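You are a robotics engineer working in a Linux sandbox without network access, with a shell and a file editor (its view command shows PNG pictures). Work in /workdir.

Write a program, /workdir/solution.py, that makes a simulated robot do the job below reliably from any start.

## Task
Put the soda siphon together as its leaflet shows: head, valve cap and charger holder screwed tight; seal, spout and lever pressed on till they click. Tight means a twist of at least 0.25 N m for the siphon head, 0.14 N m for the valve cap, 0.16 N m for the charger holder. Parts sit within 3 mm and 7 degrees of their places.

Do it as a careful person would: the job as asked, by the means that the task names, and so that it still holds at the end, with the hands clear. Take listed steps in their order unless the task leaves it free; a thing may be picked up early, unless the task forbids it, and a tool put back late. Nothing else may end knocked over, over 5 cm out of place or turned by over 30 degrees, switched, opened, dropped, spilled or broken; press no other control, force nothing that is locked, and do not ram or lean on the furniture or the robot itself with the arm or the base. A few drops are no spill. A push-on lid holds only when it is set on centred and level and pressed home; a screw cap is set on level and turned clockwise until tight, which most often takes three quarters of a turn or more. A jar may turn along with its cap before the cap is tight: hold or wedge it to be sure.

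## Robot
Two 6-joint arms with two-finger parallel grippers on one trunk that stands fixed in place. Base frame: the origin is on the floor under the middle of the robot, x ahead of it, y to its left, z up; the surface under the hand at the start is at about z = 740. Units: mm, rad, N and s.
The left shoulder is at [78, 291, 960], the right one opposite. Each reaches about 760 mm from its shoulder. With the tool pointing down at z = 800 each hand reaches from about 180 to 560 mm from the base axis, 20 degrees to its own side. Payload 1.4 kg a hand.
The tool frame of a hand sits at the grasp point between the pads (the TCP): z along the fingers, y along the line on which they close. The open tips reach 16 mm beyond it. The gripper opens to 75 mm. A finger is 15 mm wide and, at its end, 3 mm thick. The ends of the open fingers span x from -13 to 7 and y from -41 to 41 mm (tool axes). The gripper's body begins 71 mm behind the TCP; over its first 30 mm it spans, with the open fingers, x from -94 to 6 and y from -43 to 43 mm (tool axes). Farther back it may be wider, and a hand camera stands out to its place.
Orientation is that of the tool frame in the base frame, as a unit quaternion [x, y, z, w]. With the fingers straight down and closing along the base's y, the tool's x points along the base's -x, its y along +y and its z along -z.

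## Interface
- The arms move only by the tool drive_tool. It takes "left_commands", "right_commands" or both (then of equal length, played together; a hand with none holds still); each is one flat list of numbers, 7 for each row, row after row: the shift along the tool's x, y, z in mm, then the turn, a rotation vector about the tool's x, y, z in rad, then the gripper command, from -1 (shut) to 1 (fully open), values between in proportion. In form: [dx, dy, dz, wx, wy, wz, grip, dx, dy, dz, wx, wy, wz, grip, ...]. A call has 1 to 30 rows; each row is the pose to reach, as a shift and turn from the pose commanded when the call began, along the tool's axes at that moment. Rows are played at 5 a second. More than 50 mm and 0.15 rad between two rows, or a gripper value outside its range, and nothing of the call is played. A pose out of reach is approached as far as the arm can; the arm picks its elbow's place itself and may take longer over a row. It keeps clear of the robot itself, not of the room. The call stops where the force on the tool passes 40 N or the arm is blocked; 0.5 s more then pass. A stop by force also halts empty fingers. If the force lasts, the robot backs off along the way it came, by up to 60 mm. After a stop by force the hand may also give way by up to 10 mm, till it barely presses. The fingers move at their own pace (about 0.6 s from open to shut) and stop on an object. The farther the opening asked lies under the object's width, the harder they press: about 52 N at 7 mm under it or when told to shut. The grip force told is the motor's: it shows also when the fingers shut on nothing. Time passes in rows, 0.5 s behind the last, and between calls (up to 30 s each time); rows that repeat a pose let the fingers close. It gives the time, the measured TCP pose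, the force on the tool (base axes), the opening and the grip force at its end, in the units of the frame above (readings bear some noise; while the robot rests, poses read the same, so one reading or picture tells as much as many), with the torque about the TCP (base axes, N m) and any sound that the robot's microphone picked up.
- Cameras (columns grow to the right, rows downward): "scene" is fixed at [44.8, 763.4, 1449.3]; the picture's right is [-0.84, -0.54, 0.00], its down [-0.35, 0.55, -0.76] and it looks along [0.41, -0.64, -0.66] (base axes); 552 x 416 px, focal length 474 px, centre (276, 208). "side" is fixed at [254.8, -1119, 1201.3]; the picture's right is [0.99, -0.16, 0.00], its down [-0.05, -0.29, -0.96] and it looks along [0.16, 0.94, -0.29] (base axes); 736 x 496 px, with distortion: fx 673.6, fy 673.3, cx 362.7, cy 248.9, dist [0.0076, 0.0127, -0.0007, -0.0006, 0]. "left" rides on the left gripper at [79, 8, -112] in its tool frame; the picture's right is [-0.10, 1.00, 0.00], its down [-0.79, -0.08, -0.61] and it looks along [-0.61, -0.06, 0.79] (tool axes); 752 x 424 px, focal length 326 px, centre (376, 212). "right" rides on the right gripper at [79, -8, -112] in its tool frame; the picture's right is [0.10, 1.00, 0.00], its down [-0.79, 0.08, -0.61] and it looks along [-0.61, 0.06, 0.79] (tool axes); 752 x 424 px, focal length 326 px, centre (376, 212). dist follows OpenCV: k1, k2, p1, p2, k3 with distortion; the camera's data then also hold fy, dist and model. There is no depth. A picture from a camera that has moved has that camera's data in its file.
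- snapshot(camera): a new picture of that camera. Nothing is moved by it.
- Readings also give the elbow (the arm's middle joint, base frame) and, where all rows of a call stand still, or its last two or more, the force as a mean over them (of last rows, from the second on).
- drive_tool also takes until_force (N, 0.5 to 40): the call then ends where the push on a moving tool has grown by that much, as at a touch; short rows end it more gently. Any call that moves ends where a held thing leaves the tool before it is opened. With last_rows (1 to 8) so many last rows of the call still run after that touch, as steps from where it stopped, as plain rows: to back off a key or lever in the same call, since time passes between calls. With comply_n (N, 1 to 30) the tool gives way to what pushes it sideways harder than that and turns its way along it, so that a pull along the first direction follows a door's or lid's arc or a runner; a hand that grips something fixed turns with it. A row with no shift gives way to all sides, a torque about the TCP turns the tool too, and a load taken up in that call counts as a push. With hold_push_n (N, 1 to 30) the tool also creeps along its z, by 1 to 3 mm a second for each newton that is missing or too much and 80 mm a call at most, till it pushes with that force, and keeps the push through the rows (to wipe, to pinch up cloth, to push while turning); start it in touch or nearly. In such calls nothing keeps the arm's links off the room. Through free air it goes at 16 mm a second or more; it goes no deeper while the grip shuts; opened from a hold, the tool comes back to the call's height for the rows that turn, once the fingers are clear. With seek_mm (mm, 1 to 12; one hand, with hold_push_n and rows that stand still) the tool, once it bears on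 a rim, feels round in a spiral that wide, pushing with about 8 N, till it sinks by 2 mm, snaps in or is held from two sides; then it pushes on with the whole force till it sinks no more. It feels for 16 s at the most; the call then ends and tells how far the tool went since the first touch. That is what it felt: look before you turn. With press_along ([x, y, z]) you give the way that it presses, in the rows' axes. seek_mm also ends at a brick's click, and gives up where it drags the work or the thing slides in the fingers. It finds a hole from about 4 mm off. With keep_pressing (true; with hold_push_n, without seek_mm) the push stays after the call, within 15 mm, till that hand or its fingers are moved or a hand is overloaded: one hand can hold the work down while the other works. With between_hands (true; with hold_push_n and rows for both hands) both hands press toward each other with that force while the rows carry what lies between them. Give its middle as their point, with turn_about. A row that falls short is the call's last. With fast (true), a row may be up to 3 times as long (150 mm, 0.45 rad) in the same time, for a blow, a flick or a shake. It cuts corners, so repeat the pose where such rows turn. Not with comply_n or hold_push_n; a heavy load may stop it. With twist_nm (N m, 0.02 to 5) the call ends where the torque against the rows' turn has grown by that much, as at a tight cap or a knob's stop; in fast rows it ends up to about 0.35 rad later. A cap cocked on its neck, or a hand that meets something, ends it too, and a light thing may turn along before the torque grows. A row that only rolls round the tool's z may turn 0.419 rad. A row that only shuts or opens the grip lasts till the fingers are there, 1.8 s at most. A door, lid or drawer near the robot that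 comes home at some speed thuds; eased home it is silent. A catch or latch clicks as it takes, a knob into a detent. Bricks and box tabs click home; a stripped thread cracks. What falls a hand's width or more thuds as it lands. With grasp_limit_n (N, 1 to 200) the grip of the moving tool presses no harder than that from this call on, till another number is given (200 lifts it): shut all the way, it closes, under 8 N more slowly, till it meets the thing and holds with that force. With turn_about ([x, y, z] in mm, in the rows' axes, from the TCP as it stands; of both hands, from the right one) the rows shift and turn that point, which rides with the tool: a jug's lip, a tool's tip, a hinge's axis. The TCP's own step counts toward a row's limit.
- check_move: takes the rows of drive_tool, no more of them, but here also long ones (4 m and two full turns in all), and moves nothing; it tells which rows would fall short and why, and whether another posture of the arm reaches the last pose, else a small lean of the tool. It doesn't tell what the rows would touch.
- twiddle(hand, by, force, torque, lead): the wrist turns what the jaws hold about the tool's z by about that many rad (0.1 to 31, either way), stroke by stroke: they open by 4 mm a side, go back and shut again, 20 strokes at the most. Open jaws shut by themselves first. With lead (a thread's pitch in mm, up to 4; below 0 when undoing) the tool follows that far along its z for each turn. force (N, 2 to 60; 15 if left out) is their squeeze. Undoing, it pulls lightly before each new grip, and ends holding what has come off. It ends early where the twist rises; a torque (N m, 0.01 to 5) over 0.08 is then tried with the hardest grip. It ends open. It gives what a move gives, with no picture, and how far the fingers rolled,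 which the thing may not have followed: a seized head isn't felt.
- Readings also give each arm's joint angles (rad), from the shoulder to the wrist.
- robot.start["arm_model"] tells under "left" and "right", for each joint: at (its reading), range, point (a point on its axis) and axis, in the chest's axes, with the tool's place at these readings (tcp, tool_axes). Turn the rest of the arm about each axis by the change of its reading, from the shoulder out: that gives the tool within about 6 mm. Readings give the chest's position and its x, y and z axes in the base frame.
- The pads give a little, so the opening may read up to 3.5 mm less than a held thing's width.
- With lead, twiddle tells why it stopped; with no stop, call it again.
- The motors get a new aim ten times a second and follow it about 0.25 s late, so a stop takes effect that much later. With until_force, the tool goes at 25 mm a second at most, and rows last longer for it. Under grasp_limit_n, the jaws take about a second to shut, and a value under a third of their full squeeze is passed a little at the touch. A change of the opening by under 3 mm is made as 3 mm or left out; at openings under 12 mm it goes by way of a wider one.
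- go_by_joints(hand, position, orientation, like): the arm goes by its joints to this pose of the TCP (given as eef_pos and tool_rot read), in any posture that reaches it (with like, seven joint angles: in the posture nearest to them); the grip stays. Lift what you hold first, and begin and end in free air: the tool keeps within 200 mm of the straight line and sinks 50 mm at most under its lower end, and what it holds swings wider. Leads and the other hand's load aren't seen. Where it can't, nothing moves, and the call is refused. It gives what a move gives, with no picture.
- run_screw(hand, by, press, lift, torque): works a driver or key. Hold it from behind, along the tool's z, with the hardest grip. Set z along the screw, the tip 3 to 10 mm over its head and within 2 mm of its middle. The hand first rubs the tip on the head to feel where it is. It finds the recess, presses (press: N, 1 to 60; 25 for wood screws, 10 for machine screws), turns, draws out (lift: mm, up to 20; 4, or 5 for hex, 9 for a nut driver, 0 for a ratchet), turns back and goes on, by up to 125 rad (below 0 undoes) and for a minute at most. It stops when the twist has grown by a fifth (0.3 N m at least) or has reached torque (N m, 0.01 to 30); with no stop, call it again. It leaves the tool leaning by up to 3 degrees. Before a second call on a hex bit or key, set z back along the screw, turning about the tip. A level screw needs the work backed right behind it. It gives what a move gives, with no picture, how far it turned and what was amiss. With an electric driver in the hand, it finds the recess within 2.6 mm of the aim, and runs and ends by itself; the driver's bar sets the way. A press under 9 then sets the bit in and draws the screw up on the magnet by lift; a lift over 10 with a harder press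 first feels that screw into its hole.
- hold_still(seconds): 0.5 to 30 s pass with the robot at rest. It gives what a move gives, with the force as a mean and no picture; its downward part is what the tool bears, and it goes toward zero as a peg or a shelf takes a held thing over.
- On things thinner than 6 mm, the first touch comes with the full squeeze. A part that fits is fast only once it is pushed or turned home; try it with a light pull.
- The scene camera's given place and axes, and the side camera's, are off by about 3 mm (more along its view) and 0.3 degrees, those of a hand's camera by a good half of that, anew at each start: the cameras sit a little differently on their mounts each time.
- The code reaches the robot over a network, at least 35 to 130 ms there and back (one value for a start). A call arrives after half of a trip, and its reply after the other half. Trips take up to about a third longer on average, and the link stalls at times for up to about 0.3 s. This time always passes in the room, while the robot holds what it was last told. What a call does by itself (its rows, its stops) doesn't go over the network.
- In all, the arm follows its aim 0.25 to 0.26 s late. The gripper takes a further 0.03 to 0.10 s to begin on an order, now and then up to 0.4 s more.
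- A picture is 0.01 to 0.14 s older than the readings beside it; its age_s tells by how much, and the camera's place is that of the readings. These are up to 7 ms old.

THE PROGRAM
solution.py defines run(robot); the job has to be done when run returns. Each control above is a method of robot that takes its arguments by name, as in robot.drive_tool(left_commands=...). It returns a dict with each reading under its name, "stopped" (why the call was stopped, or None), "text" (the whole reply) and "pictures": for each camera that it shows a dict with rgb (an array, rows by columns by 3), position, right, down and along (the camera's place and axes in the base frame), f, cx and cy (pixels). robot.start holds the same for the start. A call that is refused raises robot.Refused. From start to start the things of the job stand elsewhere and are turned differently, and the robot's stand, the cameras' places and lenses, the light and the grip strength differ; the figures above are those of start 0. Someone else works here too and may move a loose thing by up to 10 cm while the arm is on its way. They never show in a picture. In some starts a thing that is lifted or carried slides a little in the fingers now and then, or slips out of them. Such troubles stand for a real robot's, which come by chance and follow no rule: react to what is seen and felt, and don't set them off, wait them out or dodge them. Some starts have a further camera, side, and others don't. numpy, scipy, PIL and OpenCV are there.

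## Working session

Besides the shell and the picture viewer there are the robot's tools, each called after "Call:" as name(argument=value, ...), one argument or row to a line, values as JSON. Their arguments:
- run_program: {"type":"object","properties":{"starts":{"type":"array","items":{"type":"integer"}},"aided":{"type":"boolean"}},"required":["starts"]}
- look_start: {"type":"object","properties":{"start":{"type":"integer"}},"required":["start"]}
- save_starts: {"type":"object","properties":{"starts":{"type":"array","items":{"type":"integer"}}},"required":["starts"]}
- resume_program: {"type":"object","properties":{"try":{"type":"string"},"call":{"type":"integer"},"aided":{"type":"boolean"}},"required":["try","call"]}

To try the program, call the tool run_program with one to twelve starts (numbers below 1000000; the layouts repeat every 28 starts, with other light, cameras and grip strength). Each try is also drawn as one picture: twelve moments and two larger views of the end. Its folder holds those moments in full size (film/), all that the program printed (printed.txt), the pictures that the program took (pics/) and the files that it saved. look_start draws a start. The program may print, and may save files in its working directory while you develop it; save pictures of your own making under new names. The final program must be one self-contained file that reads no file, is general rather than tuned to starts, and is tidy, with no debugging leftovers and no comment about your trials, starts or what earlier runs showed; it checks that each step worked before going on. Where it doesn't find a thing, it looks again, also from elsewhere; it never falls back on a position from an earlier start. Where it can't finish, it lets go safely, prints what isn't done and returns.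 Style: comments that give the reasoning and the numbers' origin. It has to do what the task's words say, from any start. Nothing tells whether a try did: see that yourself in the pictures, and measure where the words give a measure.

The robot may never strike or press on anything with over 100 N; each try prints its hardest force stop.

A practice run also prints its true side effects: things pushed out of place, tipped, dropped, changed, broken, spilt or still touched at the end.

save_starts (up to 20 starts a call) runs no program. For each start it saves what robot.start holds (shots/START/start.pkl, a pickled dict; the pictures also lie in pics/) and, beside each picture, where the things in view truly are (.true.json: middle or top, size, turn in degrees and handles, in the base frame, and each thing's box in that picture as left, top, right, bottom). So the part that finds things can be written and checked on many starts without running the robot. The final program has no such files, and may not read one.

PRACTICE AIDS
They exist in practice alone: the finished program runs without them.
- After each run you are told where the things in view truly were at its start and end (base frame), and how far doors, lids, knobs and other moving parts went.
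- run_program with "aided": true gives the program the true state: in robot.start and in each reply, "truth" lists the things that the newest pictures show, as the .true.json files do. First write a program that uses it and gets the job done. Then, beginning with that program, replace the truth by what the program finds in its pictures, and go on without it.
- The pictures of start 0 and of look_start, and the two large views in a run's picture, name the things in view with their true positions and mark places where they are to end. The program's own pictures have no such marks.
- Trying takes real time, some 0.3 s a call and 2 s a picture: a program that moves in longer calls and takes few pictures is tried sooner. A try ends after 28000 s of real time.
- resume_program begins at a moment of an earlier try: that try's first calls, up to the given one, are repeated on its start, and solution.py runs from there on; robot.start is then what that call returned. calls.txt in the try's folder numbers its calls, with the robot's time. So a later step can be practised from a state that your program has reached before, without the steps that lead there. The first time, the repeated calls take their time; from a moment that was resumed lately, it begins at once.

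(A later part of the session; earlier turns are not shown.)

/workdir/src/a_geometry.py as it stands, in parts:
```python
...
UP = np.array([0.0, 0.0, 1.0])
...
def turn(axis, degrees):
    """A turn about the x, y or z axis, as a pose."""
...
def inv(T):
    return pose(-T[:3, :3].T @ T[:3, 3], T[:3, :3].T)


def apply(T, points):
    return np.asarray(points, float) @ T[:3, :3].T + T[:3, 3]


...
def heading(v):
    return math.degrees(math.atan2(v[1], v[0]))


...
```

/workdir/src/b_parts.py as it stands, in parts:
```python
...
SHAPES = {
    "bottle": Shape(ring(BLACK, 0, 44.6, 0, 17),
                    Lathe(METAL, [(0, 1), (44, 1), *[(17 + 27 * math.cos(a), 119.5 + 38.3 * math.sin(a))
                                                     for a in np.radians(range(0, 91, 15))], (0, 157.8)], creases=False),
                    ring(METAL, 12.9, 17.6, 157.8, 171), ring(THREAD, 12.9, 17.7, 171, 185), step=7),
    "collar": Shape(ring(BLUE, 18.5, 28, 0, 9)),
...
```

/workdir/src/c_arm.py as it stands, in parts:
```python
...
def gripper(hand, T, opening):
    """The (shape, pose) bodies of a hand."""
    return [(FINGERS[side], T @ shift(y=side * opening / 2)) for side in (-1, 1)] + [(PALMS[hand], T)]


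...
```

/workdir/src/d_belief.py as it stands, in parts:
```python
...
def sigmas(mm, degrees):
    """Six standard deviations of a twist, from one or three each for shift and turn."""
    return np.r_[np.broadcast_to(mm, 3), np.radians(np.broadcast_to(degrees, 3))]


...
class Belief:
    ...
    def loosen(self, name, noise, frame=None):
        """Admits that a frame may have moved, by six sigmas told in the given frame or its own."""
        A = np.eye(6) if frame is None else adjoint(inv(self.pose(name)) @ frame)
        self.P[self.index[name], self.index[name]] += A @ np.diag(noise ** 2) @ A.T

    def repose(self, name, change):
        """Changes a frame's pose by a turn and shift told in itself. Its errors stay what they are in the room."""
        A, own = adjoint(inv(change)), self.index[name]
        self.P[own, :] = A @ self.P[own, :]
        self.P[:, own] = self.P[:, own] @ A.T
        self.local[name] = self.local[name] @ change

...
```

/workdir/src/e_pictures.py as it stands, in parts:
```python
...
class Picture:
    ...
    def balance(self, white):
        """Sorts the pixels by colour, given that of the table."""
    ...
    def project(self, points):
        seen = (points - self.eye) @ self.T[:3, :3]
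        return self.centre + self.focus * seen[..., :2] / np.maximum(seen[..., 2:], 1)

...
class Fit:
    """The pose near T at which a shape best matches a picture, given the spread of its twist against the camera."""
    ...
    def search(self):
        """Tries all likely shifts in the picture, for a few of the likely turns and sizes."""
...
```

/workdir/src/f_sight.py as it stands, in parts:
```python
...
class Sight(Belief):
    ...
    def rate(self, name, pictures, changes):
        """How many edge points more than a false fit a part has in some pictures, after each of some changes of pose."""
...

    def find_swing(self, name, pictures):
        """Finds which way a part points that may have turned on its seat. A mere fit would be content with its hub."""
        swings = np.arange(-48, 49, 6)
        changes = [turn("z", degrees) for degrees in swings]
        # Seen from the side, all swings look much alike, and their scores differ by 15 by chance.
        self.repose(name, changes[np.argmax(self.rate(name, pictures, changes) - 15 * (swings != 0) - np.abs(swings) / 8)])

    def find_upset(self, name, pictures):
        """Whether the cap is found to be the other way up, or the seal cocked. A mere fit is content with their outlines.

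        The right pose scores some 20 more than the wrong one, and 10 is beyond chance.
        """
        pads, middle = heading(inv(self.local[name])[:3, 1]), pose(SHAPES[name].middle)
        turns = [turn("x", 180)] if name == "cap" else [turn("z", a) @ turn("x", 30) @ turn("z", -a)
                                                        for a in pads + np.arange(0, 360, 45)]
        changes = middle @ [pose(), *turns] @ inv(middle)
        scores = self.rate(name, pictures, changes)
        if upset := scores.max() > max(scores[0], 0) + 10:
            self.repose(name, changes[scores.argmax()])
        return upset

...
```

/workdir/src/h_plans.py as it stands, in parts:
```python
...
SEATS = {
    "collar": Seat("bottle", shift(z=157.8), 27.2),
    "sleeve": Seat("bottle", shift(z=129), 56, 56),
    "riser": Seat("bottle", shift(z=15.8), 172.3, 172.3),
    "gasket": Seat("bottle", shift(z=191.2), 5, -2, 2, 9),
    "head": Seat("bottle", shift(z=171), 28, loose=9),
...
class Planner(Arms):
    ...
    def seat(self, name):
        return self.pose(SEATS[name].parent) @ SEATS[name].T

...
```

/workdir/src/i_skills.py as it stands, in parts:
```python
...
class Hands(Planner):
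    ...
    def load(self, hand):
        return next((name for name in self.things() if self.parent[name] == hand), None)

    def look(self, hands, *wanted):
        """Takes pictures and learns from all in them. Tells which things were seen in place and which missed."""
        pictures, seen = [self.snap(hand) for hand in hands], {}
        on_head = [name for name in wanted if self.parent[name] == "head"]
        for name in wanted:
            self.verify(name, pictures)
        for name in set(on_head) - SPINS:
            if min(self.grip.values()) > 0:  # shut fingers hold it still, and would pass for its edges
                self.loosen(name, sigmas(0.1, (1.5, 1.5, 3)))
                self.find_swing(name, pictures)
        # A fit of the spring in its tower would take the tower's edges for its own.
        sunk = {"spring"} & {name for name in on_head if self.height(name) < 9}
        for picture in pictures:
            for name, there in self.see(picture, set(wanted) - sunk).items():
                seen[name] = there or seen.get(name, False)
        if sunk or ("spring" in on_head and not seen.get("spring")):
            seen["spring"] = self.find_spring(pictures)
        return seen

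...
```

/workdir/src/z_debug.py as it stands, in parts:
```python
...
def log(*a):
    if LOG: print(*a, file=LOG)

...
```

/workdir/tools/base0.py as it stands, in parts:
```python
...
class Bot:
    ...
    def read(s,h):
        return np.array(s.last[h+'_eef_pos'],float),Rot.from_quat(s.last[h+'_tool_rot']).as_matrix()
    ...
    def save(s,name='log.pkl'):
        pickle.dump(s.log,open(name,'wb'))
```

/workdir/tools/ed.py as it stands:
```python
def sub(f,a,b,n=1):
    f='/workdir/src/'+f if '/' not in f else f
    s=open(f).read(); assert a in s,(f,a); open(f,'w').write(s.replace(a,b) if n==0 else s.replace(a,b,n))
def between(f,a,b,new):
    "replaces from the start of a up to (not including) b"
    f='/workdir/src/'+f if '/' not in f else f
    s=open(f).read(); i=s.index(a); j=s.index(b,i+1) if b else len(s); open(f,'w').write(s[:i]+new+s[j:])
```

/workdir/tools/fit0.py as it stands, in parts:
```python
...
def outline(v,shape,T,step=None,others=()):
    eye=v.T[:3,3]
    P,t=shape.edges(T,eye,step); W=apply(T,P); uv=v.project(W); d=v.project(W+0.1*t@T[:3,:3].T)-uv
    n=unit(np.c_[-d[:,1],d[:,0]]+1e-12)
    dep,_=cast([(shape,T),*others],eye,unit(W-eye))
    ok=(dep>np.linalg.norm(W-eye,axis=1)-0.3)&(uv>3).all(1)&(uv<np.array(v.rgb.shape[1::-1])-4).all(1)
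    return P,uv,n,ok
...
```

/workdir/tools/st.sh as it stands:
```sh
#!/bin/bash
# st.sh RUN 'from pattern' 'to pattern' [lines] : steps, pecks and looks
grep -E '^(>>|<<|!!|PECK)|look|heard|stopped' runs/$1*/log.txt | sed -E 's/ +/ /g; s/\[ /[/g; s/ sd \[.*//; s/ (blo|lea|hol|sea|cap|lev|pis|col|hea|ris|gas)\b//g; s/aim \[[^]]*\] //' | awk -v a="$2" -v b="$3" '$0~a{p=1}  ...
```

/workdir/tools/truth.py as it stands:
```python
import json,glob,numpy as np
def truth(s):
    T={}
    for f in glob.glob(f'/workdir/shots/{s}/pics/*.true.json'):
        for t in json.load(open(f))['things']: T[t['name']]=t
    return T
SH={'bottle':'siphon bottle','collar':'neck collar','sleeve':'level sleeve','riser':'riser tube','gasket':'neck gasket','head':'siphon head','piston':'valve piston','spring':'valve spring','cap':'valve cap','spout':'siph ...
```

```bash
cd /workdir; export OPENBLAS_NUM_THREADS=1; cat tools/lib.py; ls runs | tr '\n' ' ' | tail -c 1500; cat > /tmp/t_sw.py <<'E'
exec(open('/workdir/tools/lib.py').read())
import glob,re,os
part=sys.argv[1]
sw=np.arange(-15,16,3)
for d in sorted(glob.glob('/workdir/runs/04[789]_*')+glob.glob('/workdir/runs/05[1-3]_*')):
    if not os.path.exists(d+'/log.txt'): continue
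    L=open(d+'/log.txt').read().split('\n'); i=0
    for i,l in enumerate(L):
        if l.startswith('>> straighten '+part):
            h=l.split()[-1]; ns=[]; yaw=None
            for m in L[i+1:i+80]:
                if m.startswith('>> push') or m.startswith('!!'): break
                if ' look '+h[0] in m: ns.append(int(m.split()[0][1:]))
            for m in L[i+1:i+120]:
                if m.startswith('<< press '+part): yaw=m.split('yaw')[1].split()[0]; break
            for n in ns[-1:]:
                if not os.path.exists(f'{d}/r{n:04d}.png'): continue
                hand,T,P,G,seen,T0,before,white=pickle.load(open(f'{d}/o{n:04d}.pkl','rb'))
                pic=Picture(dict(rgb=np.array(Image.open(f'{d}/r{n:04d}.png').convert('RGB')),f=326.2,cx=376,cy=212),T0); pic.balance(white)
                others=[(SHAPES[o],P[o]) for o in P if o!=part]+[b for k in G for b in gripper(k,*G[k])]
                W,S=before[part]; sc=[]; yy=[]
                for a in sw:
                    f=Fit(pic,SHAPES[part],W@turn('z',a),S,others); sc.append((f.edges-.55)*len(f.outline)); yy.append(heading((inv(P[part])@f.T)[:3,0]))
                rel=heading((inv(P['head']@SEATS[part].T)@P[part])[:3,0])
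                k=int(np.argmax(sc))
                print(d[-13:],n,len(ns),'rel',round(rel,1),'end',yaw,'| best',sw[k],round(rel+yy[k],1),np.round(sc).astype(int),flush=True)
E
python /tmp/t_sw.py spout
```

```text
# loads the program's modules (src/a_*.py ...) into the caller's globals
import glob as _g, sys, pickle, time
sys.path.insert(0,'/workdir/tools')
for _f in sorted(_g.glob('/workdir/src/[a-y]_*.py')): exec(compile(open(_f).read(),_f,'exec'))
from PIL import Image
from truth import SH
np.set_printoptions(precision=2,suppress=True,linewidth=200)
def tile(ims,out='/workdir/view/a.png',cols=6):
    ims=list(ims)
    while len(ims)%cols: ims.append(ims[0]*0)
    Image.fromarray(np.vstack([np.hstack(ims[i:i+cols]) for i in range(0,len(ims),cols)])).save(out)
3 040_start2834 040_start2835 040_start2836 040_start2837 040_start2838 040_start2839 041_start2840 041_start2841 041_start2842 041_start2843 041_start2844 041_start2845 041_start2859 041_start2863 041_start2864 041_start2866 042_start2818 042_start2819 042_start2820 042_start2821 042_start2822 042_start2824 042_start2825 042_start2861 043_start2822 044_start2821 045_start2884 045_start2886 045_start2887 045_start2888 045_start2889 045_start2890 045_start2891 045_start2892 045_start2893 045_start2894 046_start2895 046_start2896 046_start2897 046_start2898 046_start2899 046_start2900 046_start2901 046_start2902 046_start2903 046_start2904 047_start2923 047_start2924 047_start2925 047_start2926 047_start2927 047_start2928 047_start2929 047_start2932 047_start2933 047_start2934 048_start2940 048_start2942 048_start2943 048_start2944 048_start2945 048_start2946 048_start2947 048_start2948 048_start2949 048_start2950 049_start2941 049_start2954 049_start2955 049_start2956 049_start2963 049_start2964 049_start2965 049_start2966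 049_start2967 049_start2971 050_start2971 051_start2968 051_start2969 051_start2973 051_start2974 051_start2976 051_start2979 051_start2982 051_start2983 051_start2985 051_start2999 052_start2996 052_start2997 052_start3000 052_start3004 052_start3005 052_start3008 052_start3009 052_start3012 052_start3016 052_start3018 053_start2998 053_start3003 053_start3006 053_start3014 053_start3015 053_start3017 053_start3019 053_start3020 053_start3021 053_start3023 047_start2923 1016 2 rel -1.2 end 0.0 | best 0 -1.2 [-15 -35 -19 -16  22  25   9  -4 -21 -33 -44]
047_start2924 962 2 rel -1.1 end 2.3 | best -6 -1.4 [-22 -38 -44  19 -10 -28  16 -39 -37 -56 -73]
047_start2925 915 2 rel -0.1 end -1.8 | best 3 1.1 [ -5 -28 -11   0   6  31  34  17  -3  -8 -22]
047_start2929 943 2 rel -0.2 end 0.4 | best 0 -0.3 [-19 -24  -6   3  19  27  23  14  -2 -20 -10]
047_start2932 761 2 rel -0.4 end -0.3 | best 3 1.8 [-2 -1 -4  4 17 20 24 -4 -4 -3 -5]
047_start2933 944 2 rel 1.0 end -1.5 | best 3 0.6 [-25 -35 -32  -4  21  21  25 -29 -32 -50 -41]
047_start2934 876 2 rel -0.2 end 0.1 | best 6 5.4 [-16  -6 -13 -15  -5  17  16  18  -6 -19 -17]
048_start2940 902 2 rel 0.0 end -0.8 | best 0 -0.1 [-46 -29 -34 -22 -12  37 -20 -19 -50 -45 -41]
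048_start2942 804 2 rel -0.1 end -0.1 | best 0 1.7 [  5  -4   4   6  17  17   1  -5 -10  -6 -11]
048_start2943 1253 2 rel 1.4 end 2.4 | best 3 1.7 [-28 -40 -42   3 -21  28  33 -13 -33 -47 -25]
048_start2944 1611 2 rel -0.1 end 0.7 | best 3 0.9 [-12  -9   2  -4 -15  18  53  -8   3 -13 -16]
048_start2945 1190 2 rel 0.3 end -1.9 | best 3 0.5 [-25 -22 -19 -11  -7  29  30   4 -24 -25 -47]
048_start2947 888 2 rel -1.0 end 2.3 | best -3 -2.2 [11  4  6 -7 41 29 22 -1  8  4 -1]
048_start2948 1266 2 rel -0.0 end -0.1 | best 0 0.0 [-16  -9 -19 -10  21  34   6   1  -5 -19 -21]
048_start2949 994 2 rel 1.3 end 2.3 | best 3 2.3 [ -5  -9 -16 -13 -18  29  30  22  -2  -6  -8]
048_start2950 927 2 rel 0.5 end 0.1 | best -3 -2.1 [-39 -21 -37 -39  30  20  23 -23 -28 -14 -24]
049_start2954 1031 2 rel -0.0 end -2.7 | best 0 -0.2 [-31 -31 -22  21  33  38  31 -22 -25 -46 -29]
049_start2955 1345 2 rel 0.1 end -0.5 | best 0 0.2 [  1  -2  24  18  36  40  26 -11 -24 -26 -16]
049_start2956 1057 2 rel -0.8 end 0.0 | best 0 -0.3 [-27 -28 -22 -11  35  47  22 -23 -12 -18 -31]
049_start2963 1128 2 rel 0.3 end -0.5 | best 9 5.3 [-13 -21 -12 -16  -3  14  12   7  21 -46 -18]
049_start2964 859 3 rel -0.6 end -1.3 | best 0 -0.5 [ 10   2   3   4  38  51  36 -11  -6  -8 -13]
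049_start2965 1007 2 rel -0.1 end -0.1 | best -3 -1.8 [-13   0   2  -3  37  27  25 -25 -21  -1 -25]
049_start2966 923 2 rel -0.6 end -1.0 | best -3 -1.6 [-12 -26 -25 -24  39  36 -22 -19 -14 -27 -27]
049_start2967 904 2 rel -0.3 end -0.2 | best 3 1.4 [ -9 -23 -14  29   8  57  61   0   4  -7   3]
049_start2971 808 2 rel 0.5 end 0.2 | best 3 1.9 [ -9 -20  -9 -31  -5  18  20   0 -12  -7 -20]
051_start2968 1022 2 rel 0.5 end 1.4 | best 0 0.6 [ -5  -9  16   6  23  25   6   1  -7 -12  -8]
051_start2969 1249 2 rel 0.6 end -2.0 | best -3 -1.0 [-30 -18 -23 -13  32  10  -4 -20 -25 -32 -20]
051_start2973 1003 2 rel 0.2 end -1.6 | best 3 1.0 [-29  -8 -17  14  16  22  33 -17 -23 -41 -47]
051_start2974 1162 2 rel 0.3 end -2.5 | best 3 0.9 [-39 -37 -49 -26  28  29  38 -21 -38 -11 -26]
051_start2976 1071 2 rel 0.3 end -0.1 | best 0 1.1 [  1 -10  -6   3  23  40  35   4 -10  14 -10]
051_start2982 922 2 rel -2.4 end -1.3 | best -3 -1.3 [ -6 -11  -9  24  44  43 -16   3 -32 -31 -51]
051_start2983 1088 2 rel 0.8 end 0.4 | best 3 4.0 [ 0  1  7  1 18 18 22 20  4  2  0]
051_start2985 873 2 rel -0.2 end -1.0 | best 3 1.7 [-20 -20 -25 -10 -16  23  28  12 -18 -36 -36]
051_start2999 952 2 rel -0.2 end -1.9 | best -3 -0.5 [-24  -7 -12   1  47  47   2   3 -21 -18 -27]
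052_start2996 933 2 rel 1.4 end -0.3 | best -3 -1.8 [-15   6   6   9  49  43  31   1  15 -23 -18]
052_start2997 988 2 rel -0.3 end 0.7 | best 3 1.9 [-47 -41 -38 -30   3   2  31  24 -43 -59 -46]
052_start3000 1718 2 rel 0.5 end -1.2 | best 3 1.3 [-41 -43 -25 -26  23  13  40 -11 -52 -36 -34]
052_start3004 1106 2 rel -0.8 end -5.4 | best -3 -1.7 [-33   5   2   6  35  30 -17   0 -27 -34 -41]
052_start3008 1090 2 rel 1.6 end 1.9 | best 0 0.1 [-25 -17 -12 -24  -9  18   5  13 -13 -16 -36]
052_start3009 1995 2 rel -0.8 end -0.4 | best -3 -1.2 [-23 -19 -30 -22  43  39  30  -9 -14 -24 -26]
052_start3012 883 3 rel 0.3 end -0.3 | best 6 2.6 [-25 -34 -19 -17 -10   3   4  12   9 -17 -11]
052_start3016 952 2 rel 0.1 end -0.8 | best 3 0.8 [-22 -27 -40  -3  26  30  35  24 -26 -19 -31]
052_start3018 948 4 rel -0.1 end 2.0 | best -3 -1.1 [-12  -2  -1   3  33   5  -2 -19 -13   6   8]
053_start2998 818 2 rel -0.2 end -0.2 | best 0 -0.7 [ 14 -14 -18  17  18  33   0 -15  -4 -10 -12]
053_start3003 849 2 rel -1.0 end -1.6 | best -3 -1.0 [ -3 -10 -10  -4  16  10  14   3  -9 -10  -3]
053_start3006 936 2 rel 0.2 end -1.5 | best 0 0.4 [ -9 -30 -13 -26  -5  47  11 -31 -19 -26 -15]
053_start3014 904 2 rel -0.7 end -2.9 | best 0 -0.6 [-43 -30  -5 -10 -20   9 -18 -12 -20 -32 -44]
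053_start3015 796 2 rel -0.1 end 0.4 | best 0 -0.3 [-36 -35 -37 -19 -26  36 -20 -48 -48 -65 -36]
053_start3017 913 2 rel 0.4 end -3.6 | best 0 0.5 [ -9  -8  15  14  31  36  30   5  10  -9 -22]
053_start3019 915 2 rel 0.2 end -1.8 | best -3 -0.2 [-14 -16  -9 -11  44  42  37  30  -5 -25 -29]
053_start3020 1133 2 rel -0.4 end -2.8 | best 3 0.3 [-39 -20 -27 -25 -16   4   9  -6  -5 -41 -40]
053_start3021 827 2 rel 0.3 end -0.8 | best 0 0.5 [ -6   0   4 -18   1  33  11  14  -8 -15 -14]
053_start3023 940 2 rel -0.1 end 8.8 | best 3 3.9 [-35 -29  -8  -6 -11  16  27  -3  -1 -18 -23]
```

```bash
cd /workdir; export OPENBLAS_NUM_THREADS=1; grep -n '"spout"' src/b_parts.py; grep -n -A4 '"spout": Shape\|"spout": \[' src/b_parts.py | head -20; cat > /tmp/t_sw2.py <<'E'
exec(open('/workdir/tools/lib.py').read())
part='spout'; d='/workdir/runs/053_start3023'; ims=[]; K=400
for n in (935,940,949):
    hand,T,P,G,seen,T0,before,white=pickle.load(open(f'{d}/o{n:04d}.pkl','rb'))
    rgb=np.array(Image.open(f'{d}/r{n:04d}.png').convert('RGB'))
    pic=Picture(dict(rgb=rgb,f=326.2,cx=376,cy=212),T); pic.balance(white)
    others=[(SHAPES[o],P[o]) for o in P if o!=part]+[b for k in G for b in gripper(k,*G[k])]
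    W=P[part]; S=np.diag(sigmas(0.4,(2,2,1))**2); res=[]
    for a in range(-15,16,3):
      for rx in (-6,-3,0,3,6):
        f=Fit(pic,SHAPES[part],W@turn('z',a)@turn('x',rx),S,others); res.append(((f.edges-.55)*len(f.outline),a,rx,f))
    res.sort(key=lambda r:-r[0])
    for s,a,rx,f in res[:4]:
        D=inv(P['head']@SEATS[part].T)@f.T
        print(n,round(s),a,rx,round(f.edges,2),len(f.outline),'yaw',round(heading(D[:3,0]),1),'tilt',np.degrees(D[:2,2]).round(1),D[:3,3].round(1))
    for s,a,rx,f in [res[0]]:
        c=pic.project(apply(W,SHAPES[part].middle)); k=3.2; up=pic.project(apply(W,SHAPES[part].middle)+UP)-c; ang=math.atan2(up[0],-up[1]); R=k*np.array([[math.cos(ang),math.sin(ang)],[-math.sin(ang),math.cos(ang)]]); M=np.c_[R,K/2-R@c]
        im=cv2.warpAffine(rgb,M,(K,K),flags=cv2.INTER_CUBIC); im=(255*(im/255.)**.7).astype(np.uint8); raw=im.copy()
        for q in f.outline.uv@R.T+M[:,2]: cv2.circle(im,(int(q[0]*16),int(q[1]*16)),14,(255,0,255),-1,cv2.LINE_AA,4)
        ims+=[np.vstack([raw,im])]
Image.fromarray(np.hstack(ims)).save('/workdir/view/a.png')
E
python /tmp/t_sw2.py
```

```text
49:    "spout": Shape(Lathe(METAL, [(0, 14), (4, 14), (4, 0), (7.7, 0), (7.7, 19.2), (0, 19.2)]),
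65:ROUND = set(SHAPES) - {"head", "spout", "lever", "block", "leaflet"}
71:    "piston": [0, 98.4], "spring": [0, 90], "cap": [0, 90, 180], "spout": [92, -92], "seal": [0, 90],
49:    "spout": Shape(Lathe(METAL, [(0, 14), (4, 14), (4, 0), (7.7, 0), (7.7, 19.2), (0, 19.2)]),
50-                   *[tube(METAL, 4.9, a, b) for a, b in zip(SPOUT_PATH, SPOUT_PATH[1:])], step=4),
51-    "seal": Shape(ring(ORANGE, 4.3, 9.5, 0, 9.7), step=3),
52-    "charger": Shape(Lathe(SLATE, [(0, 0), (4.2, 0), (4.2, 9.8), (8.9, 18), (8.9, 55.6), (7.4, 61), (4.4, 64),
53-                                   (0, 64)]), step=4),
--
71:    "piston": [0, 98.4], "spring": [0, 90], "cap": [0, 90, 180], "spout": [92, -92], "seal": [0, 90],
72-    "charger": [0, 90], "holder": [92.6, 0], "lever": [90, -90], "block": [0], "leaflet": [0]}.items()}
73-RESTS["head"].append(turn("x", 90) @ turn("z", -9))
74-# A head that has fallen may lie almost any way: these are 40 ways, evenly spread along a golden spiral.
75-TUMBLED = [turn("x", math.degrees(math.acos(1 - (k + 0.5) / 20))) @ turn("z", 137.5 * k) for k in range(40)]
935 52 6 -3 0.78 220 yaw -16.3 tilt [6.5 2.9] [0.  0.1 3.2]
935 51 9 -3 0.78 220 yaw -16.1 tilt [6.7 3. ] [-0.1  0.1  3.2]
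935 46 9 0 0.76 220 yaw -15.9 tilt [6.1 2.4] [0.1 0.3 3.1]
935 37 6 0 0.72 219 yaw -16.8 tilt [6.8 3.7] [0.  0.1 3. ]
940 44 3 -3 0.75 218 yaw 5.9 tilt [0.2 4.2] [-0.3  0.2  3.2]
940 32 6 -3 0.7 218 yaw 6.2 tilt [0.7 3.9] [-0.3  0.   3.2]
940 24 9 -6 0.66 217 yaw 8.1 tilt [-1.5  5.2] [-0.3 -0.3  3.1]
940 24 3 0 0.66 217 yaw 5.8 tilt [0.5 4.7] [-0.3  0.1  3.2]
949 57 0 -3 0.82 209 yaw 8.4 tilt [-1.9  1. ] [ 0.2 -0.1 -0.2]
949 55 3 -3 0.81 209 yaw 8.5 tilt [-1.8  1. ] [ 0.2 -0.2 -0.2]
949 54 3 -6 0.81 209 yaw 8.5 tilt [-1.6  1.1] [ 0.2 -0.2 -0.2]
949 53 0 -6 0.81 209 yaw 8.3 tilt [-1.9  1. ] [ 0.2 -0.1 -0.2]
```

View /workdir/view/a.png

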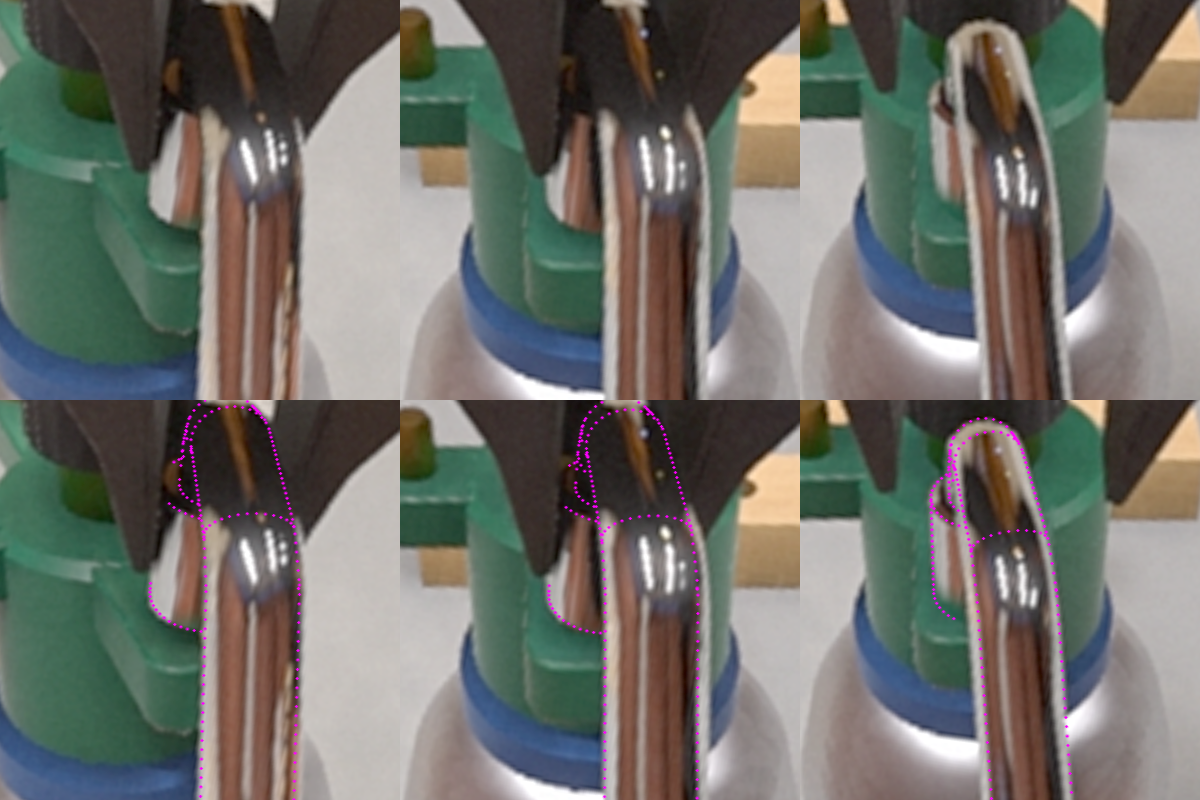

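```bash
cd /workdir; export OPENBLAS_NUM_THREADS=1; cat > /tmp/t_sw.py <<'E'
exec(open('/workdir/tools/lib.py').read())
import glob,re,os
part=sys.argv[1]; rows=[]
for d in sorted(glob.glob('/workdir/runs/04[789]_*')+glob.glob('/workdir/runs/05[1-3]_*')):
    if not os.path.exists(d+'/log.txt'): continue
    L=open(d+'/log.txt').read().split('\n'); i=0
    for i,l in enumerate(L):
        if l.startswith('>> straighten '+part):
            h=l.split()[-1]; ns=[]; yaw=None
            for m in L[i+1:i+80]:
                if m.startswith('>> push') or m.startswith('!!'): break
                if ' look '+h[0] in m: ns.append(int(m.split()[0][1:]))
            for m in L[i+1:i+120]:
                if m.startswith('<< press '+part): yaw=float(m.split('yaw')[1].split()[0]); break
            for n in ns[-1:]:
                if not os.path.exists(f'{d}/r{n:04d}.png') or yaw is None: continue
                hand,T,P,G,seen,T0,before,white=pickle.load(open(f'{d}/o{n:04d}.pkl','rb'))
                pic=Picture(dict(rgb=np.array(Image.open(f'{d}/r{n:04d}.png').convert('RGB')),f=326.2,cx=376,cy=212),T); pic.balance(white)
                others=[(SHAPES[o],P[o]) for o in P if o!=part]+[b for k in G for b in gripper(k,*G[k])]
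                W=P['head']@inv(before['head'][0])@before[part][0]; seat=P['head']@SEATS[part].T
                S=np.diag(sigmas(0.4,(2,2,1))**2)
                def rep(f): D=inv(seat)@f.T; return round((f.edges-.55)*len(f.outline)),round(heading(D[:3,0]),1),round(math.degrees(D[1,2]),1)
                f0=Fit(pic,SHAPES[part],W,S,others)
                f1=Fit(pic,SHAPES[part],W,np.diag(sigmas(0.4,(2.5,2.5,4))**2),others)
                fs=[Fit(pic,SHAPES[part],W@turn('z',a)@turn('x',rx),S,others) for a in range(-9,10,3) for rx in (-3,0,3)]
                f2=max(fs,key=lambda f:(f.edges-.55)*len(f.outline))
                rows.append((yaw,rep(f0)[1],rep(f1)[1],rep(f2)[1]))
                print(d[-13:],n,'end',yaw,'|',rep(f0),rep(f1),rep(f2),flush=True)
R=np.array(rows); print('rms',np.sqrt(((R[:,1:]-R[:,:1])**2).mean(axis=0)),'max',np.abs(R[:,1:]-R[:,:1]).max(axis=0))
E
python /tmp/t_sw.py spout > /tmp/sp.txt & python /tmp/t_sw.py lever > /tmp/lv.txt; wait; cat /tmp/sp.txt; tail -22 /tmp/lv.txt
```

```text
047_start2923 1016 end 0.0 | (31, -1.5, 1.8) (8, -0.8, -3.0) (31, -1.5, 1.8)
047_start2924 962 end 2.3 | (-4, 0.6, -1.2) (20, -1.3, -1.5) (20, -1.2, -1.5)
047_start2925 915 end -1.8 | (24, -0.2, 0.4) (31, 0.8, -0.3) (38, 0.9, -0.7)
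047_start2929 943 end 0.4 | (27, -0.2, 0.0) (28, -0.3, 0.1) (27, -0.2, 0.0)
047_start2932 761 end -0.3 | (42, -0.4, 0.0) (44, -0.5, -0.0) (42, -0.4, 0.0)
047_start2933 944 end -1.5 | (21, 1.0, 1.0) (22, 1.1, 1.0) (30, -1.2, 0.8)
047_start2934 876 end 0.1 | (13, -0.0, -0.2) (13, -0.1, -0.2) (18, 1.8, -0.5)
048_start2940 902 end -0.8 | (7, 0.6, 1.3) (-7, 2.2, -6.1) (19, 1.7, 0.1)
048_start2942 804 end -0.1 | (37, -0.1, 1.0) (38, -0.1, 0.9) (39, -0.1, 1.0)
048_start2943 1253 end 2.4 | (28, 1.1, -0.5) (-3, 3.7, -1.5) (29, 3.1, 0.6)
048_start2944 1611 end 0.7 | (52, 0.8, 0.7) (52, 0.8, 0.7) (52, 0.8, 0.7)
048_start2945 1190 end -1.9 | (18, 0.2, -1.0) (22, 0.3, -1.2) (24, 0.3, -1.3)
048_start2947 888 end 2.3 | (34, -0.9, 0.5) (35, -1.0, 0.5) (47, -1.9, 1.7)
048_start2948 1266 end -0.1 | (31, -0.7, -0.8) (19, -0.6, -0.5) (32, -0.6, -1.3)
048_start2949 994 end 2.3 | (18, 1.5, 0.4) (23, 2.4, -0.3) (26, 2.9, -0.6)
048_start2950 927 end 0.1 | (23, 0.5, 0.3) (23, 0.5, 0.2) (23, 0.5, 0.3)
049_start2954 1031 end -2.7 | (55, 0.7, -0.8) (35, 1.4, -1.0) (55, 0.7, -0.8)
049_start2955 1345 end -0.5 | (49, 0.1, -0.8) (49, 0.1, -0.8) (49, 0.2, -0.7)
049_start2956 1057 end 0.0 | (38, -0.8, -1.6) (39, -0.8, -1.5) (47, -1.0, -1.7)
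049_start2963 1128 end -0.5 | (17, 0.1, 1.1) (3, 1.6, 3.7) (47, 2.2, 0.8)
049_start2964 859 end -1.3 | (46, -0.5, -1.2) (14, -3.8, 5.5) (62, -1.0, -0.4)
049_start2965 1007 end -0.1 | (25, -0.2, -0.6) (24, -0.2, -0.6) (31, -0.9, -0.2)
049_start2966 923 end -1.0 | (32, -0.6, -0.4) (29, -0.7, -0.5) (39, -1.5, -0.8)
049_start2967 904 end -0.2 | (38, 0.0, -0.1) (23, 1.1, -0.5) (62, 1.3, 0.7)
049_start2971 808 end 0.2 | (39, 0.6, 0.3) (38, 0.6, 0.4) (39, 0.6, 0.3)
051_start2968 1022 end 1.4 | (25, 0.4, -1.1) (23, 0.0, -0.8) (32, 0.1, -0.3)
051_start2969 1249 end -2.0 | (31, 0.6, -0.1) (29, 0.6, -0.2) (31, 0.6, -0.1)
051_start2973 1003 end -1.6 | (23, 0.1, -0.9) (25, -0.0, -1.0) (36, -1.0, 0.9)
051_start2974 1162 end -2.5 | (27, 0.3, 0.7) (30, 0.3, 0.6) (30, -1.3, 0.1)
051_start2976 1071 end -0.1 | (33, 0.4, -0.4) (34, 0.4, -0.4) (43, 0.9, -0.5)
051_start2982 922 end -1.3 | (38, -2.0, 0.3) (46, -2.0, 0.0) (38, -2.0, 0.3)
051_start2983 1088 end 0.4 | (30, 0.5, -0.3) (35, -0.5, 0.9) (39, -0.5, 1.0)
051_start2985 873 end -1.0 | (23, -0.2, -0.1) (14, -1.0, 4.4) (35, 1.4, -2.2)
051_start2999 952 end -1.9 | (45, -0.1, -0.1) (51, -0.3, -0.3) (53, -1.9, -0.4)
052_start2996 933 end -0.3 | (38, -0.7, -1.0) (59, -1.5, -0.7) (57, -1.7, -0.5)
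052_start2997 988 end 0.7 | (5, -0.4, -0.2) (33, 2.0, -0.3) (34, 2.0, -0.3)
052_start3000 1718 end -1.2 | (35, 0.9, 0.4) (35, 1.0, 0.4) (35, 0.9, 0.4)
052_start3004 1106 end -5.4 | (35, -1.8, 2.7) (35, -1.8, 2.8) (40, -2.0, 2.8)
052_start3008 1090 end 1.9 | (46, 1.7, 0.0) (49, 1.9, 0.2) (50, 2.0, 0.2)
052_start3009 1995 end -0.4 | (43, 0.4, -0.8) (32, 0.3, -1.0) (43, 0.4, -0.8)
052_start3012 883 end -0.3 | (37, -0.0, -2.1) (33, -0.4, -1.5) (53, 0.4, -2.0)
052_start3016 952 end -0.8 | (20, 0.4, 1.2) (16, 0.3, 1.1) (43, -1.3, 0.0)
052_start3018 948 end 2.0 | (15, -0.0, -3.6) (19, -1.0, -2.7) (18, 0.0, -3.6)
053_start2998 818 end -0.2 | (9, -0.2, 0.7) (10, -0.2, 0.8) (22, 0.2, 0.4)
053_start3003 849 end -1.6 | (32, -1.1, 0.2) (29, -1.3, 0.4) (32, -1.1, 0.2)
053_start3006 936 end -1.5 | (34, 0.3, 0.2) (29, 0.5, 0.1) (34, 0.3, 0.2)
053_start3014 904 end -2.9 | (10, -0.7, -0.7) (-11, -2.3, 4.5) (14, -0.7, -0.5)
053_start3015 796 end 0.4 | (36, -0.2, -0.5) (-14, 1.4, 4.8) (40, 1.9, 0.6)
053_start3017 913 end -3.6 | (33, 0.4, 0.3) (34, 0.5, 0.5) (37, 0.6, 0.8)
053_start3019 915 end -1.8 | (43, -0.2, -0.2) (46, -0.2, -0.1) (45, -0.2, -0.0)
053_start3020 1133 end -2.8 | (17, -0.5, -0.1) (-3, -1.9, 4.9) (17, -0.5, -0.1)
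053_start3021 827 end -0.8 | (31, 0.3, 0.5) (30, 0.3, 0.6) (31, 0.3, 0.5)
053_start3023 940 end 8.8 | (11, 0.0, 0.6) (-18, 10.8, 0.4) (34, 5.9, 4.1)
rms [1.98 1.79 1.78] max [8.8 4.1 4.2]
051_start2983 1565 end -0.2 | (40, 0.1, -0.5) (40, 0.2, -0.5) (42, 0.2, -0.5)
051_start2985 1320 end -0.1 | (38, -0.5, -0.6) (36, -0.7, -0.6) (38, -0.5, -0.6)
051_start2999 1576 end -0.0 | (34, -0.2, -0.3) (33, -0.3, -0.3) (36, 0.0, -0.3)
052_start2996 1446 end 0.4 | (19, -0.1, -0.3) (20, -0.3, -0.2) (35, 0.3, 0.1)
052_start2997 1732 end -1.5 | (29, 0.2, 0.8) (14, 3.5, 0.7) (37, 1.1, 0.8)
052_start3000 2299 end 0.3 | (39, 0.1, -0.4) (40, 0.1, -0.4) (42, 0.2, -0.6)
052_start3004 1555 end 0.5 | (33, 0.2, -0.2) (33, 0.2, -0.2) (33, 0.2, -0.2)
052_start3008 1787 end 0.1 | (37, -0.3, 0.0) (37, -0.3, -0.0) (37, -0.3, -0.1)
052_start3012 1463 end 0.2 | (24, -1.5, -0.0) (24, -1.6, 0.1) (28, -1.5, -0.1)
052_start3016 1472 end -0.8 | (40, -0.0, 0.2) (35, 0.3, 0.3) (40, 0.0, 0.1)
052_start3018 2021 end -0.8 | (33, -1.0, 0.6) (32, -1.1, 0.7) (33, -1.2, 1.0)
053_start2998 1254 end 0.1 | (24, 0.1, -0.5) (24, 0.1, -0.5) (37, 0.2, -0.2)
053_start3003 1376 end 2.4 | (32, -0.3, -0.0) (20, -5.6, 0.5) (35, -0.1, 0.6)
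053_start3006 1423 end 0.1 | (31, -0.1, -0.1) (28, -0.2, -0.2) (31, -0.1, -0.1)
053_start3014 1376 end -0.3 | (32, 0.2, -0.7) (26, 0.1, -1.6) (32, 0.2, -0.7)
053_start3015 1332 end 0.2 | (33, 0.2, -1.7) (31, -0.6, -0.8) (33, 0.5, -1.8)
053_start3017 1566 end 0.4 | (33, -0.2, 0.4) (34, -0.3, 0.4) (33, -0.2, 0.4)
053_start3019 1420 end 0.5 | (30, -0.8, -0.2) (32, 2.5, -0.2) (34, 1.5, -1.4)
053_start3020 1650 end -0.3 | (24, -0.1, 0.5) (24, -0.1, 0.6) (37, -0.1, -0.2)
053_start3021 1333 end -0.7 | (13, -0.4, -1.0) (13, -0.4, -1.2) (17, -2.2, 0.5)
053_start3023 1427 end -0.4 | (28, -0.1, -0.2) (4, 0.8, -0.4) (33, -2.8, -0.4)
rms [0.7  1.63 0.89] max [2.7 8.  2.6]
```

```bash
cd /workdir; python - <<'E'
exec(open('tools/ed.py').read())
between('f_sight.py','    def find_swing(','    def find_upset(','''    def find_swing(self, name, pictures, gripped=False):
        """Finds which way a part points that may have turned on its seat. A mere fit would be content with its hub.

        Shut fingers would pass for its edges in so wide a search, but they let it swing and lean only a little.
        """
        tries = (np.mgrid[-9:10:3, -3:4:3] if gripped else np.mgrid[-48:49:6, 0:1]).reshape(2, -1).T
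        changes = [turn("z", swung) @ turn("x", lean) for swung, lean in tries]
        # Seen from the side, all swings look much alike, and their scores differ by 15 by chance.
        scores = self.rate(name, pictures, changes) - 15 * tries.any(axis=1) - np.abs(tries[:, 0]) / 8
        self.repose(name, changes[scores.argmax()])

''')
sub('i_skills.py','''            if min(self.grip.values()) > 0:  # shut fingers hold it still, and would pass for its edges
                self.loosen(name, sigmas(0.1, (1.5, 1.5, 3)))
                self.find_swing(name, pictures)
''','''            if min(self.grip.values()) > 0:
                self.loosen(name, sigmas(0.1, (1.5, 1.5, 3)))
                self.find_swing(name, pictures)
            else:
                self.find_swing(name, pictures[:1], gripped=True)
''')
E
cat tools/ed.py; grep -n -A14 "def find_swing" src/f_sight.py; grep -n "def find_upset" src/f_sight.py; tools/st.sh 053_start3015 '>> press seal' '>> mount charger' 120 200 | grep -v " look \|^>> watch" | cut -c1-200 | head -60
```

```text
def sub(f,a,b,n=1):
    f='/workdir/src/'+f if '/' not in f else f
    s=open(f).read(); assert a in s,(f,a); open(f,'w').write(s.replace(a,b) if n==0 else s.replace(a,b,n))
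def between(f,a,b,new):
    "replaces from the start of a up to (not including) b"
    f='/workdir/src/'+f if '/' not in f else f
    s=open(f).read(); i=s.index(a); j=s.index(b,i+1) if b else len(s); open(f,'w').write(s[:i]+new+s[j:])
275:    def find_swing(self, name, pictures, gripped=False):
276-        """Finds which way a part points that may have turned on its seat. A mere fit would be content with its hub.
277-
278-        Shut fingers would pass for its edges in so wide a search, but they let it swing and lean only a little.
279-        """
280-        tries = (np.mgrid[-9:10:3, -3:4:3] if gripped else np.mgrid[-48:49:6, 0:1]).reshape(2, -1).T
281-        changes = [turn("z", swung) @ turn("x", lean) for swung, lean in tries]
282-        # Seen from the side, all swings look much alike, and their scores differ by 15 by chance.
283-        scores = self.rate(name, pictures, changes) - 15 * tries.any(axis=1) - np.abs(tries[:, 0]) / 8
284-        self.repose(name, changes[scores.argmax()])
285-
286-    def find_upset(self, name, pictures):
287-        """Whether the cap is found to be the other way up, or the seal cocked. A mere fit is content with their outlines.
288-
289-        The right pose scores some 20 more than the wrong one, and 10 is beyond chance.
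286:    def find_upset(self, name, pictures):
>> press seal
>> push left
<< push None False
>> sits seal
<< sits True False
!! press the seal doesn't click
!! mount the seal doesn't click
>> back_off
>> recover
>> mount seal
>> press seal
>> push left
 #928 1603.5 drive l n2 [1.81 0.6 1.85 -0. 0.01 0. -0.73] -> [367.4, 98.1, 977.9] F [-0.6, 1.7, 15.5] M [0.11, 0.1, -0.01] w 10.1 0.1 ['stops so far: 1, the hardest at 40 N', 'stopped in row 2 (left h
<< push None False
>> sits seal
<< sits True False
!! press the seal doesn't click
!! mount the seal doesn't click
>> back_off
>> recover
>> mount seal
>> press seal
>> push left
 #953 1641.7 drive l n2 [0.65 1.43 2.14 -0.01 0. 0. -0.73] -> [367.5, 100.3, 976.2] F [2.7, 1.4, 22.1] M [-0.04, -0.01, -0.02] w 10.1 0.5 ['heard: snap', 'stops so far: 1, the hardest at 40 N']
<< push None True
<< press seal [0.3 0.1 0.6 0.5 0.6] yaw -56.8 {}
```

```bash
cd /workdir; python - <<'E'
import glob,re
for d in sorted(glob.glob('runs/04[789]_*')+glob.glob('runs/05[1-3]_*')):
    try: L=open(d+'/log.txt').read().split('\n')
    except: continue
    out=[];name=None
    for i,l in enumerate(L):
        if l.startswith('>> press'): name=l.split()[2]
        if l.startswith('<< push'):
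            j=i
            while not L[j].startswith('>> push'): j-=1
            F=[ (sum(float(x)**2 for x in re.search(r' F \[([^\]]*)\]',m).group(1).split(','))**.5) for m in L[j+1:i] if ' F [' in m]
            out.append(f"{name[:2]}:{max(F):.0f}{'+' if 'True' in l else '-'}")
    print(d[-13:],*out)
E
```

```text
047_start2923 sp:14+ se:22+ le:22+
047_start2924 sp:15+ se:22+ le:14+
047_start2925 sp:14+ se:14+ le:14+
047_start2926
047_start2927
047_start2928
047_start2929 sp:20+ se:13+ le:19+
047_start2932 sp:13+ se:28+ le:16+
047_start2933 sp:12+ se:11+ le:14+
047_start2934 sp:14+ se:26+ le:16+
048_start2940 sp:20+ se:21+ le:18+
048_start2942 sp:17+ se:22+ le:18+
048_start2943 sp:18+ se:25+
048_start2944 sp:15+ se:17+
048_start2945 sp:17+
048_start2946
048_start2947 sp:18+ se:20+ le:17+
048_start2948 sp:11+ se:22+ le:20+
048_start2949 sp:13+ se:13+ le:20+
048_start2950 sp:22+ se:34+ le:12+
049_start2941
049_start2954 sp:16+ se:26+ le:14+
049_start2955 sp:18+ se:19+
049_start2956 sp:14+ se:21+ le:10+
049_start2963 sp:21+ se:18+ le:15+
049_start2964 sp:15+ se:37+ le:18+
049_start2965 sp:16+ se:13+ le:15+
049_start2966 sp:20+ se:26+ le:19+
049_start2967 sp:22+ se:38- se:35+ le:15+
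049_start2971 sp:19+ se:22+
051_start2968 sp:20+ se:23+ le:15+
051_start2969 sp:16+ se:25+
051_start2973 sp:15+ se:17+ le:16+
051_start2974 sp:14+
051_start2976 sp:17+ se:22+
051_start2979
051_start2982 sp:17+ se:22+ le:17+
051_start2983 sp:15+ se:23+ le:21+
051_start2985 sp:14+ se:24+ le:15+
051_start2999 sp:13+ se:16+ le:19+
052_start2996 sp:19+ se:14+ le:19+
052_start2997 sp:18+ se:38- se:36- se:38- se:39- se:33- le:17+
052_start3000 sp:18+ se:20+ le:19+
052_start3004 sp:13+ se:34+ le:16+
052_start3005
052_start3008 sp:12+ se:17+ le:18+
052_start3009 sp:17+ se:16+
052_start3012 sp:18+ se:30+ le:14+
052_start3016 sp:20+ se:21+ le:11+
052_start3018 sp:17+ se:38- se:38- le:21+
053_start2998 sp:13+ se:15+ le:14+
053_start3003 sp:11+ se:27+ le:22+
053_start3006 sp:11+ se:15+ le:18+
053_start3014 sp:14+ se:23+ le:14+
053_start3015 sp:23+ se:37- se:31- se:22+ le:20+
053_start3017 sp:12+ se:17+ le:16+
053_start3019 sp:20+ se:19+ le:17+
053_start3020 sp:11+ se:15+ le:15+
053_start3021 sp:13+ se:24+ le:11+
053_start3023 sp:15+ se:31+ le:14+
```

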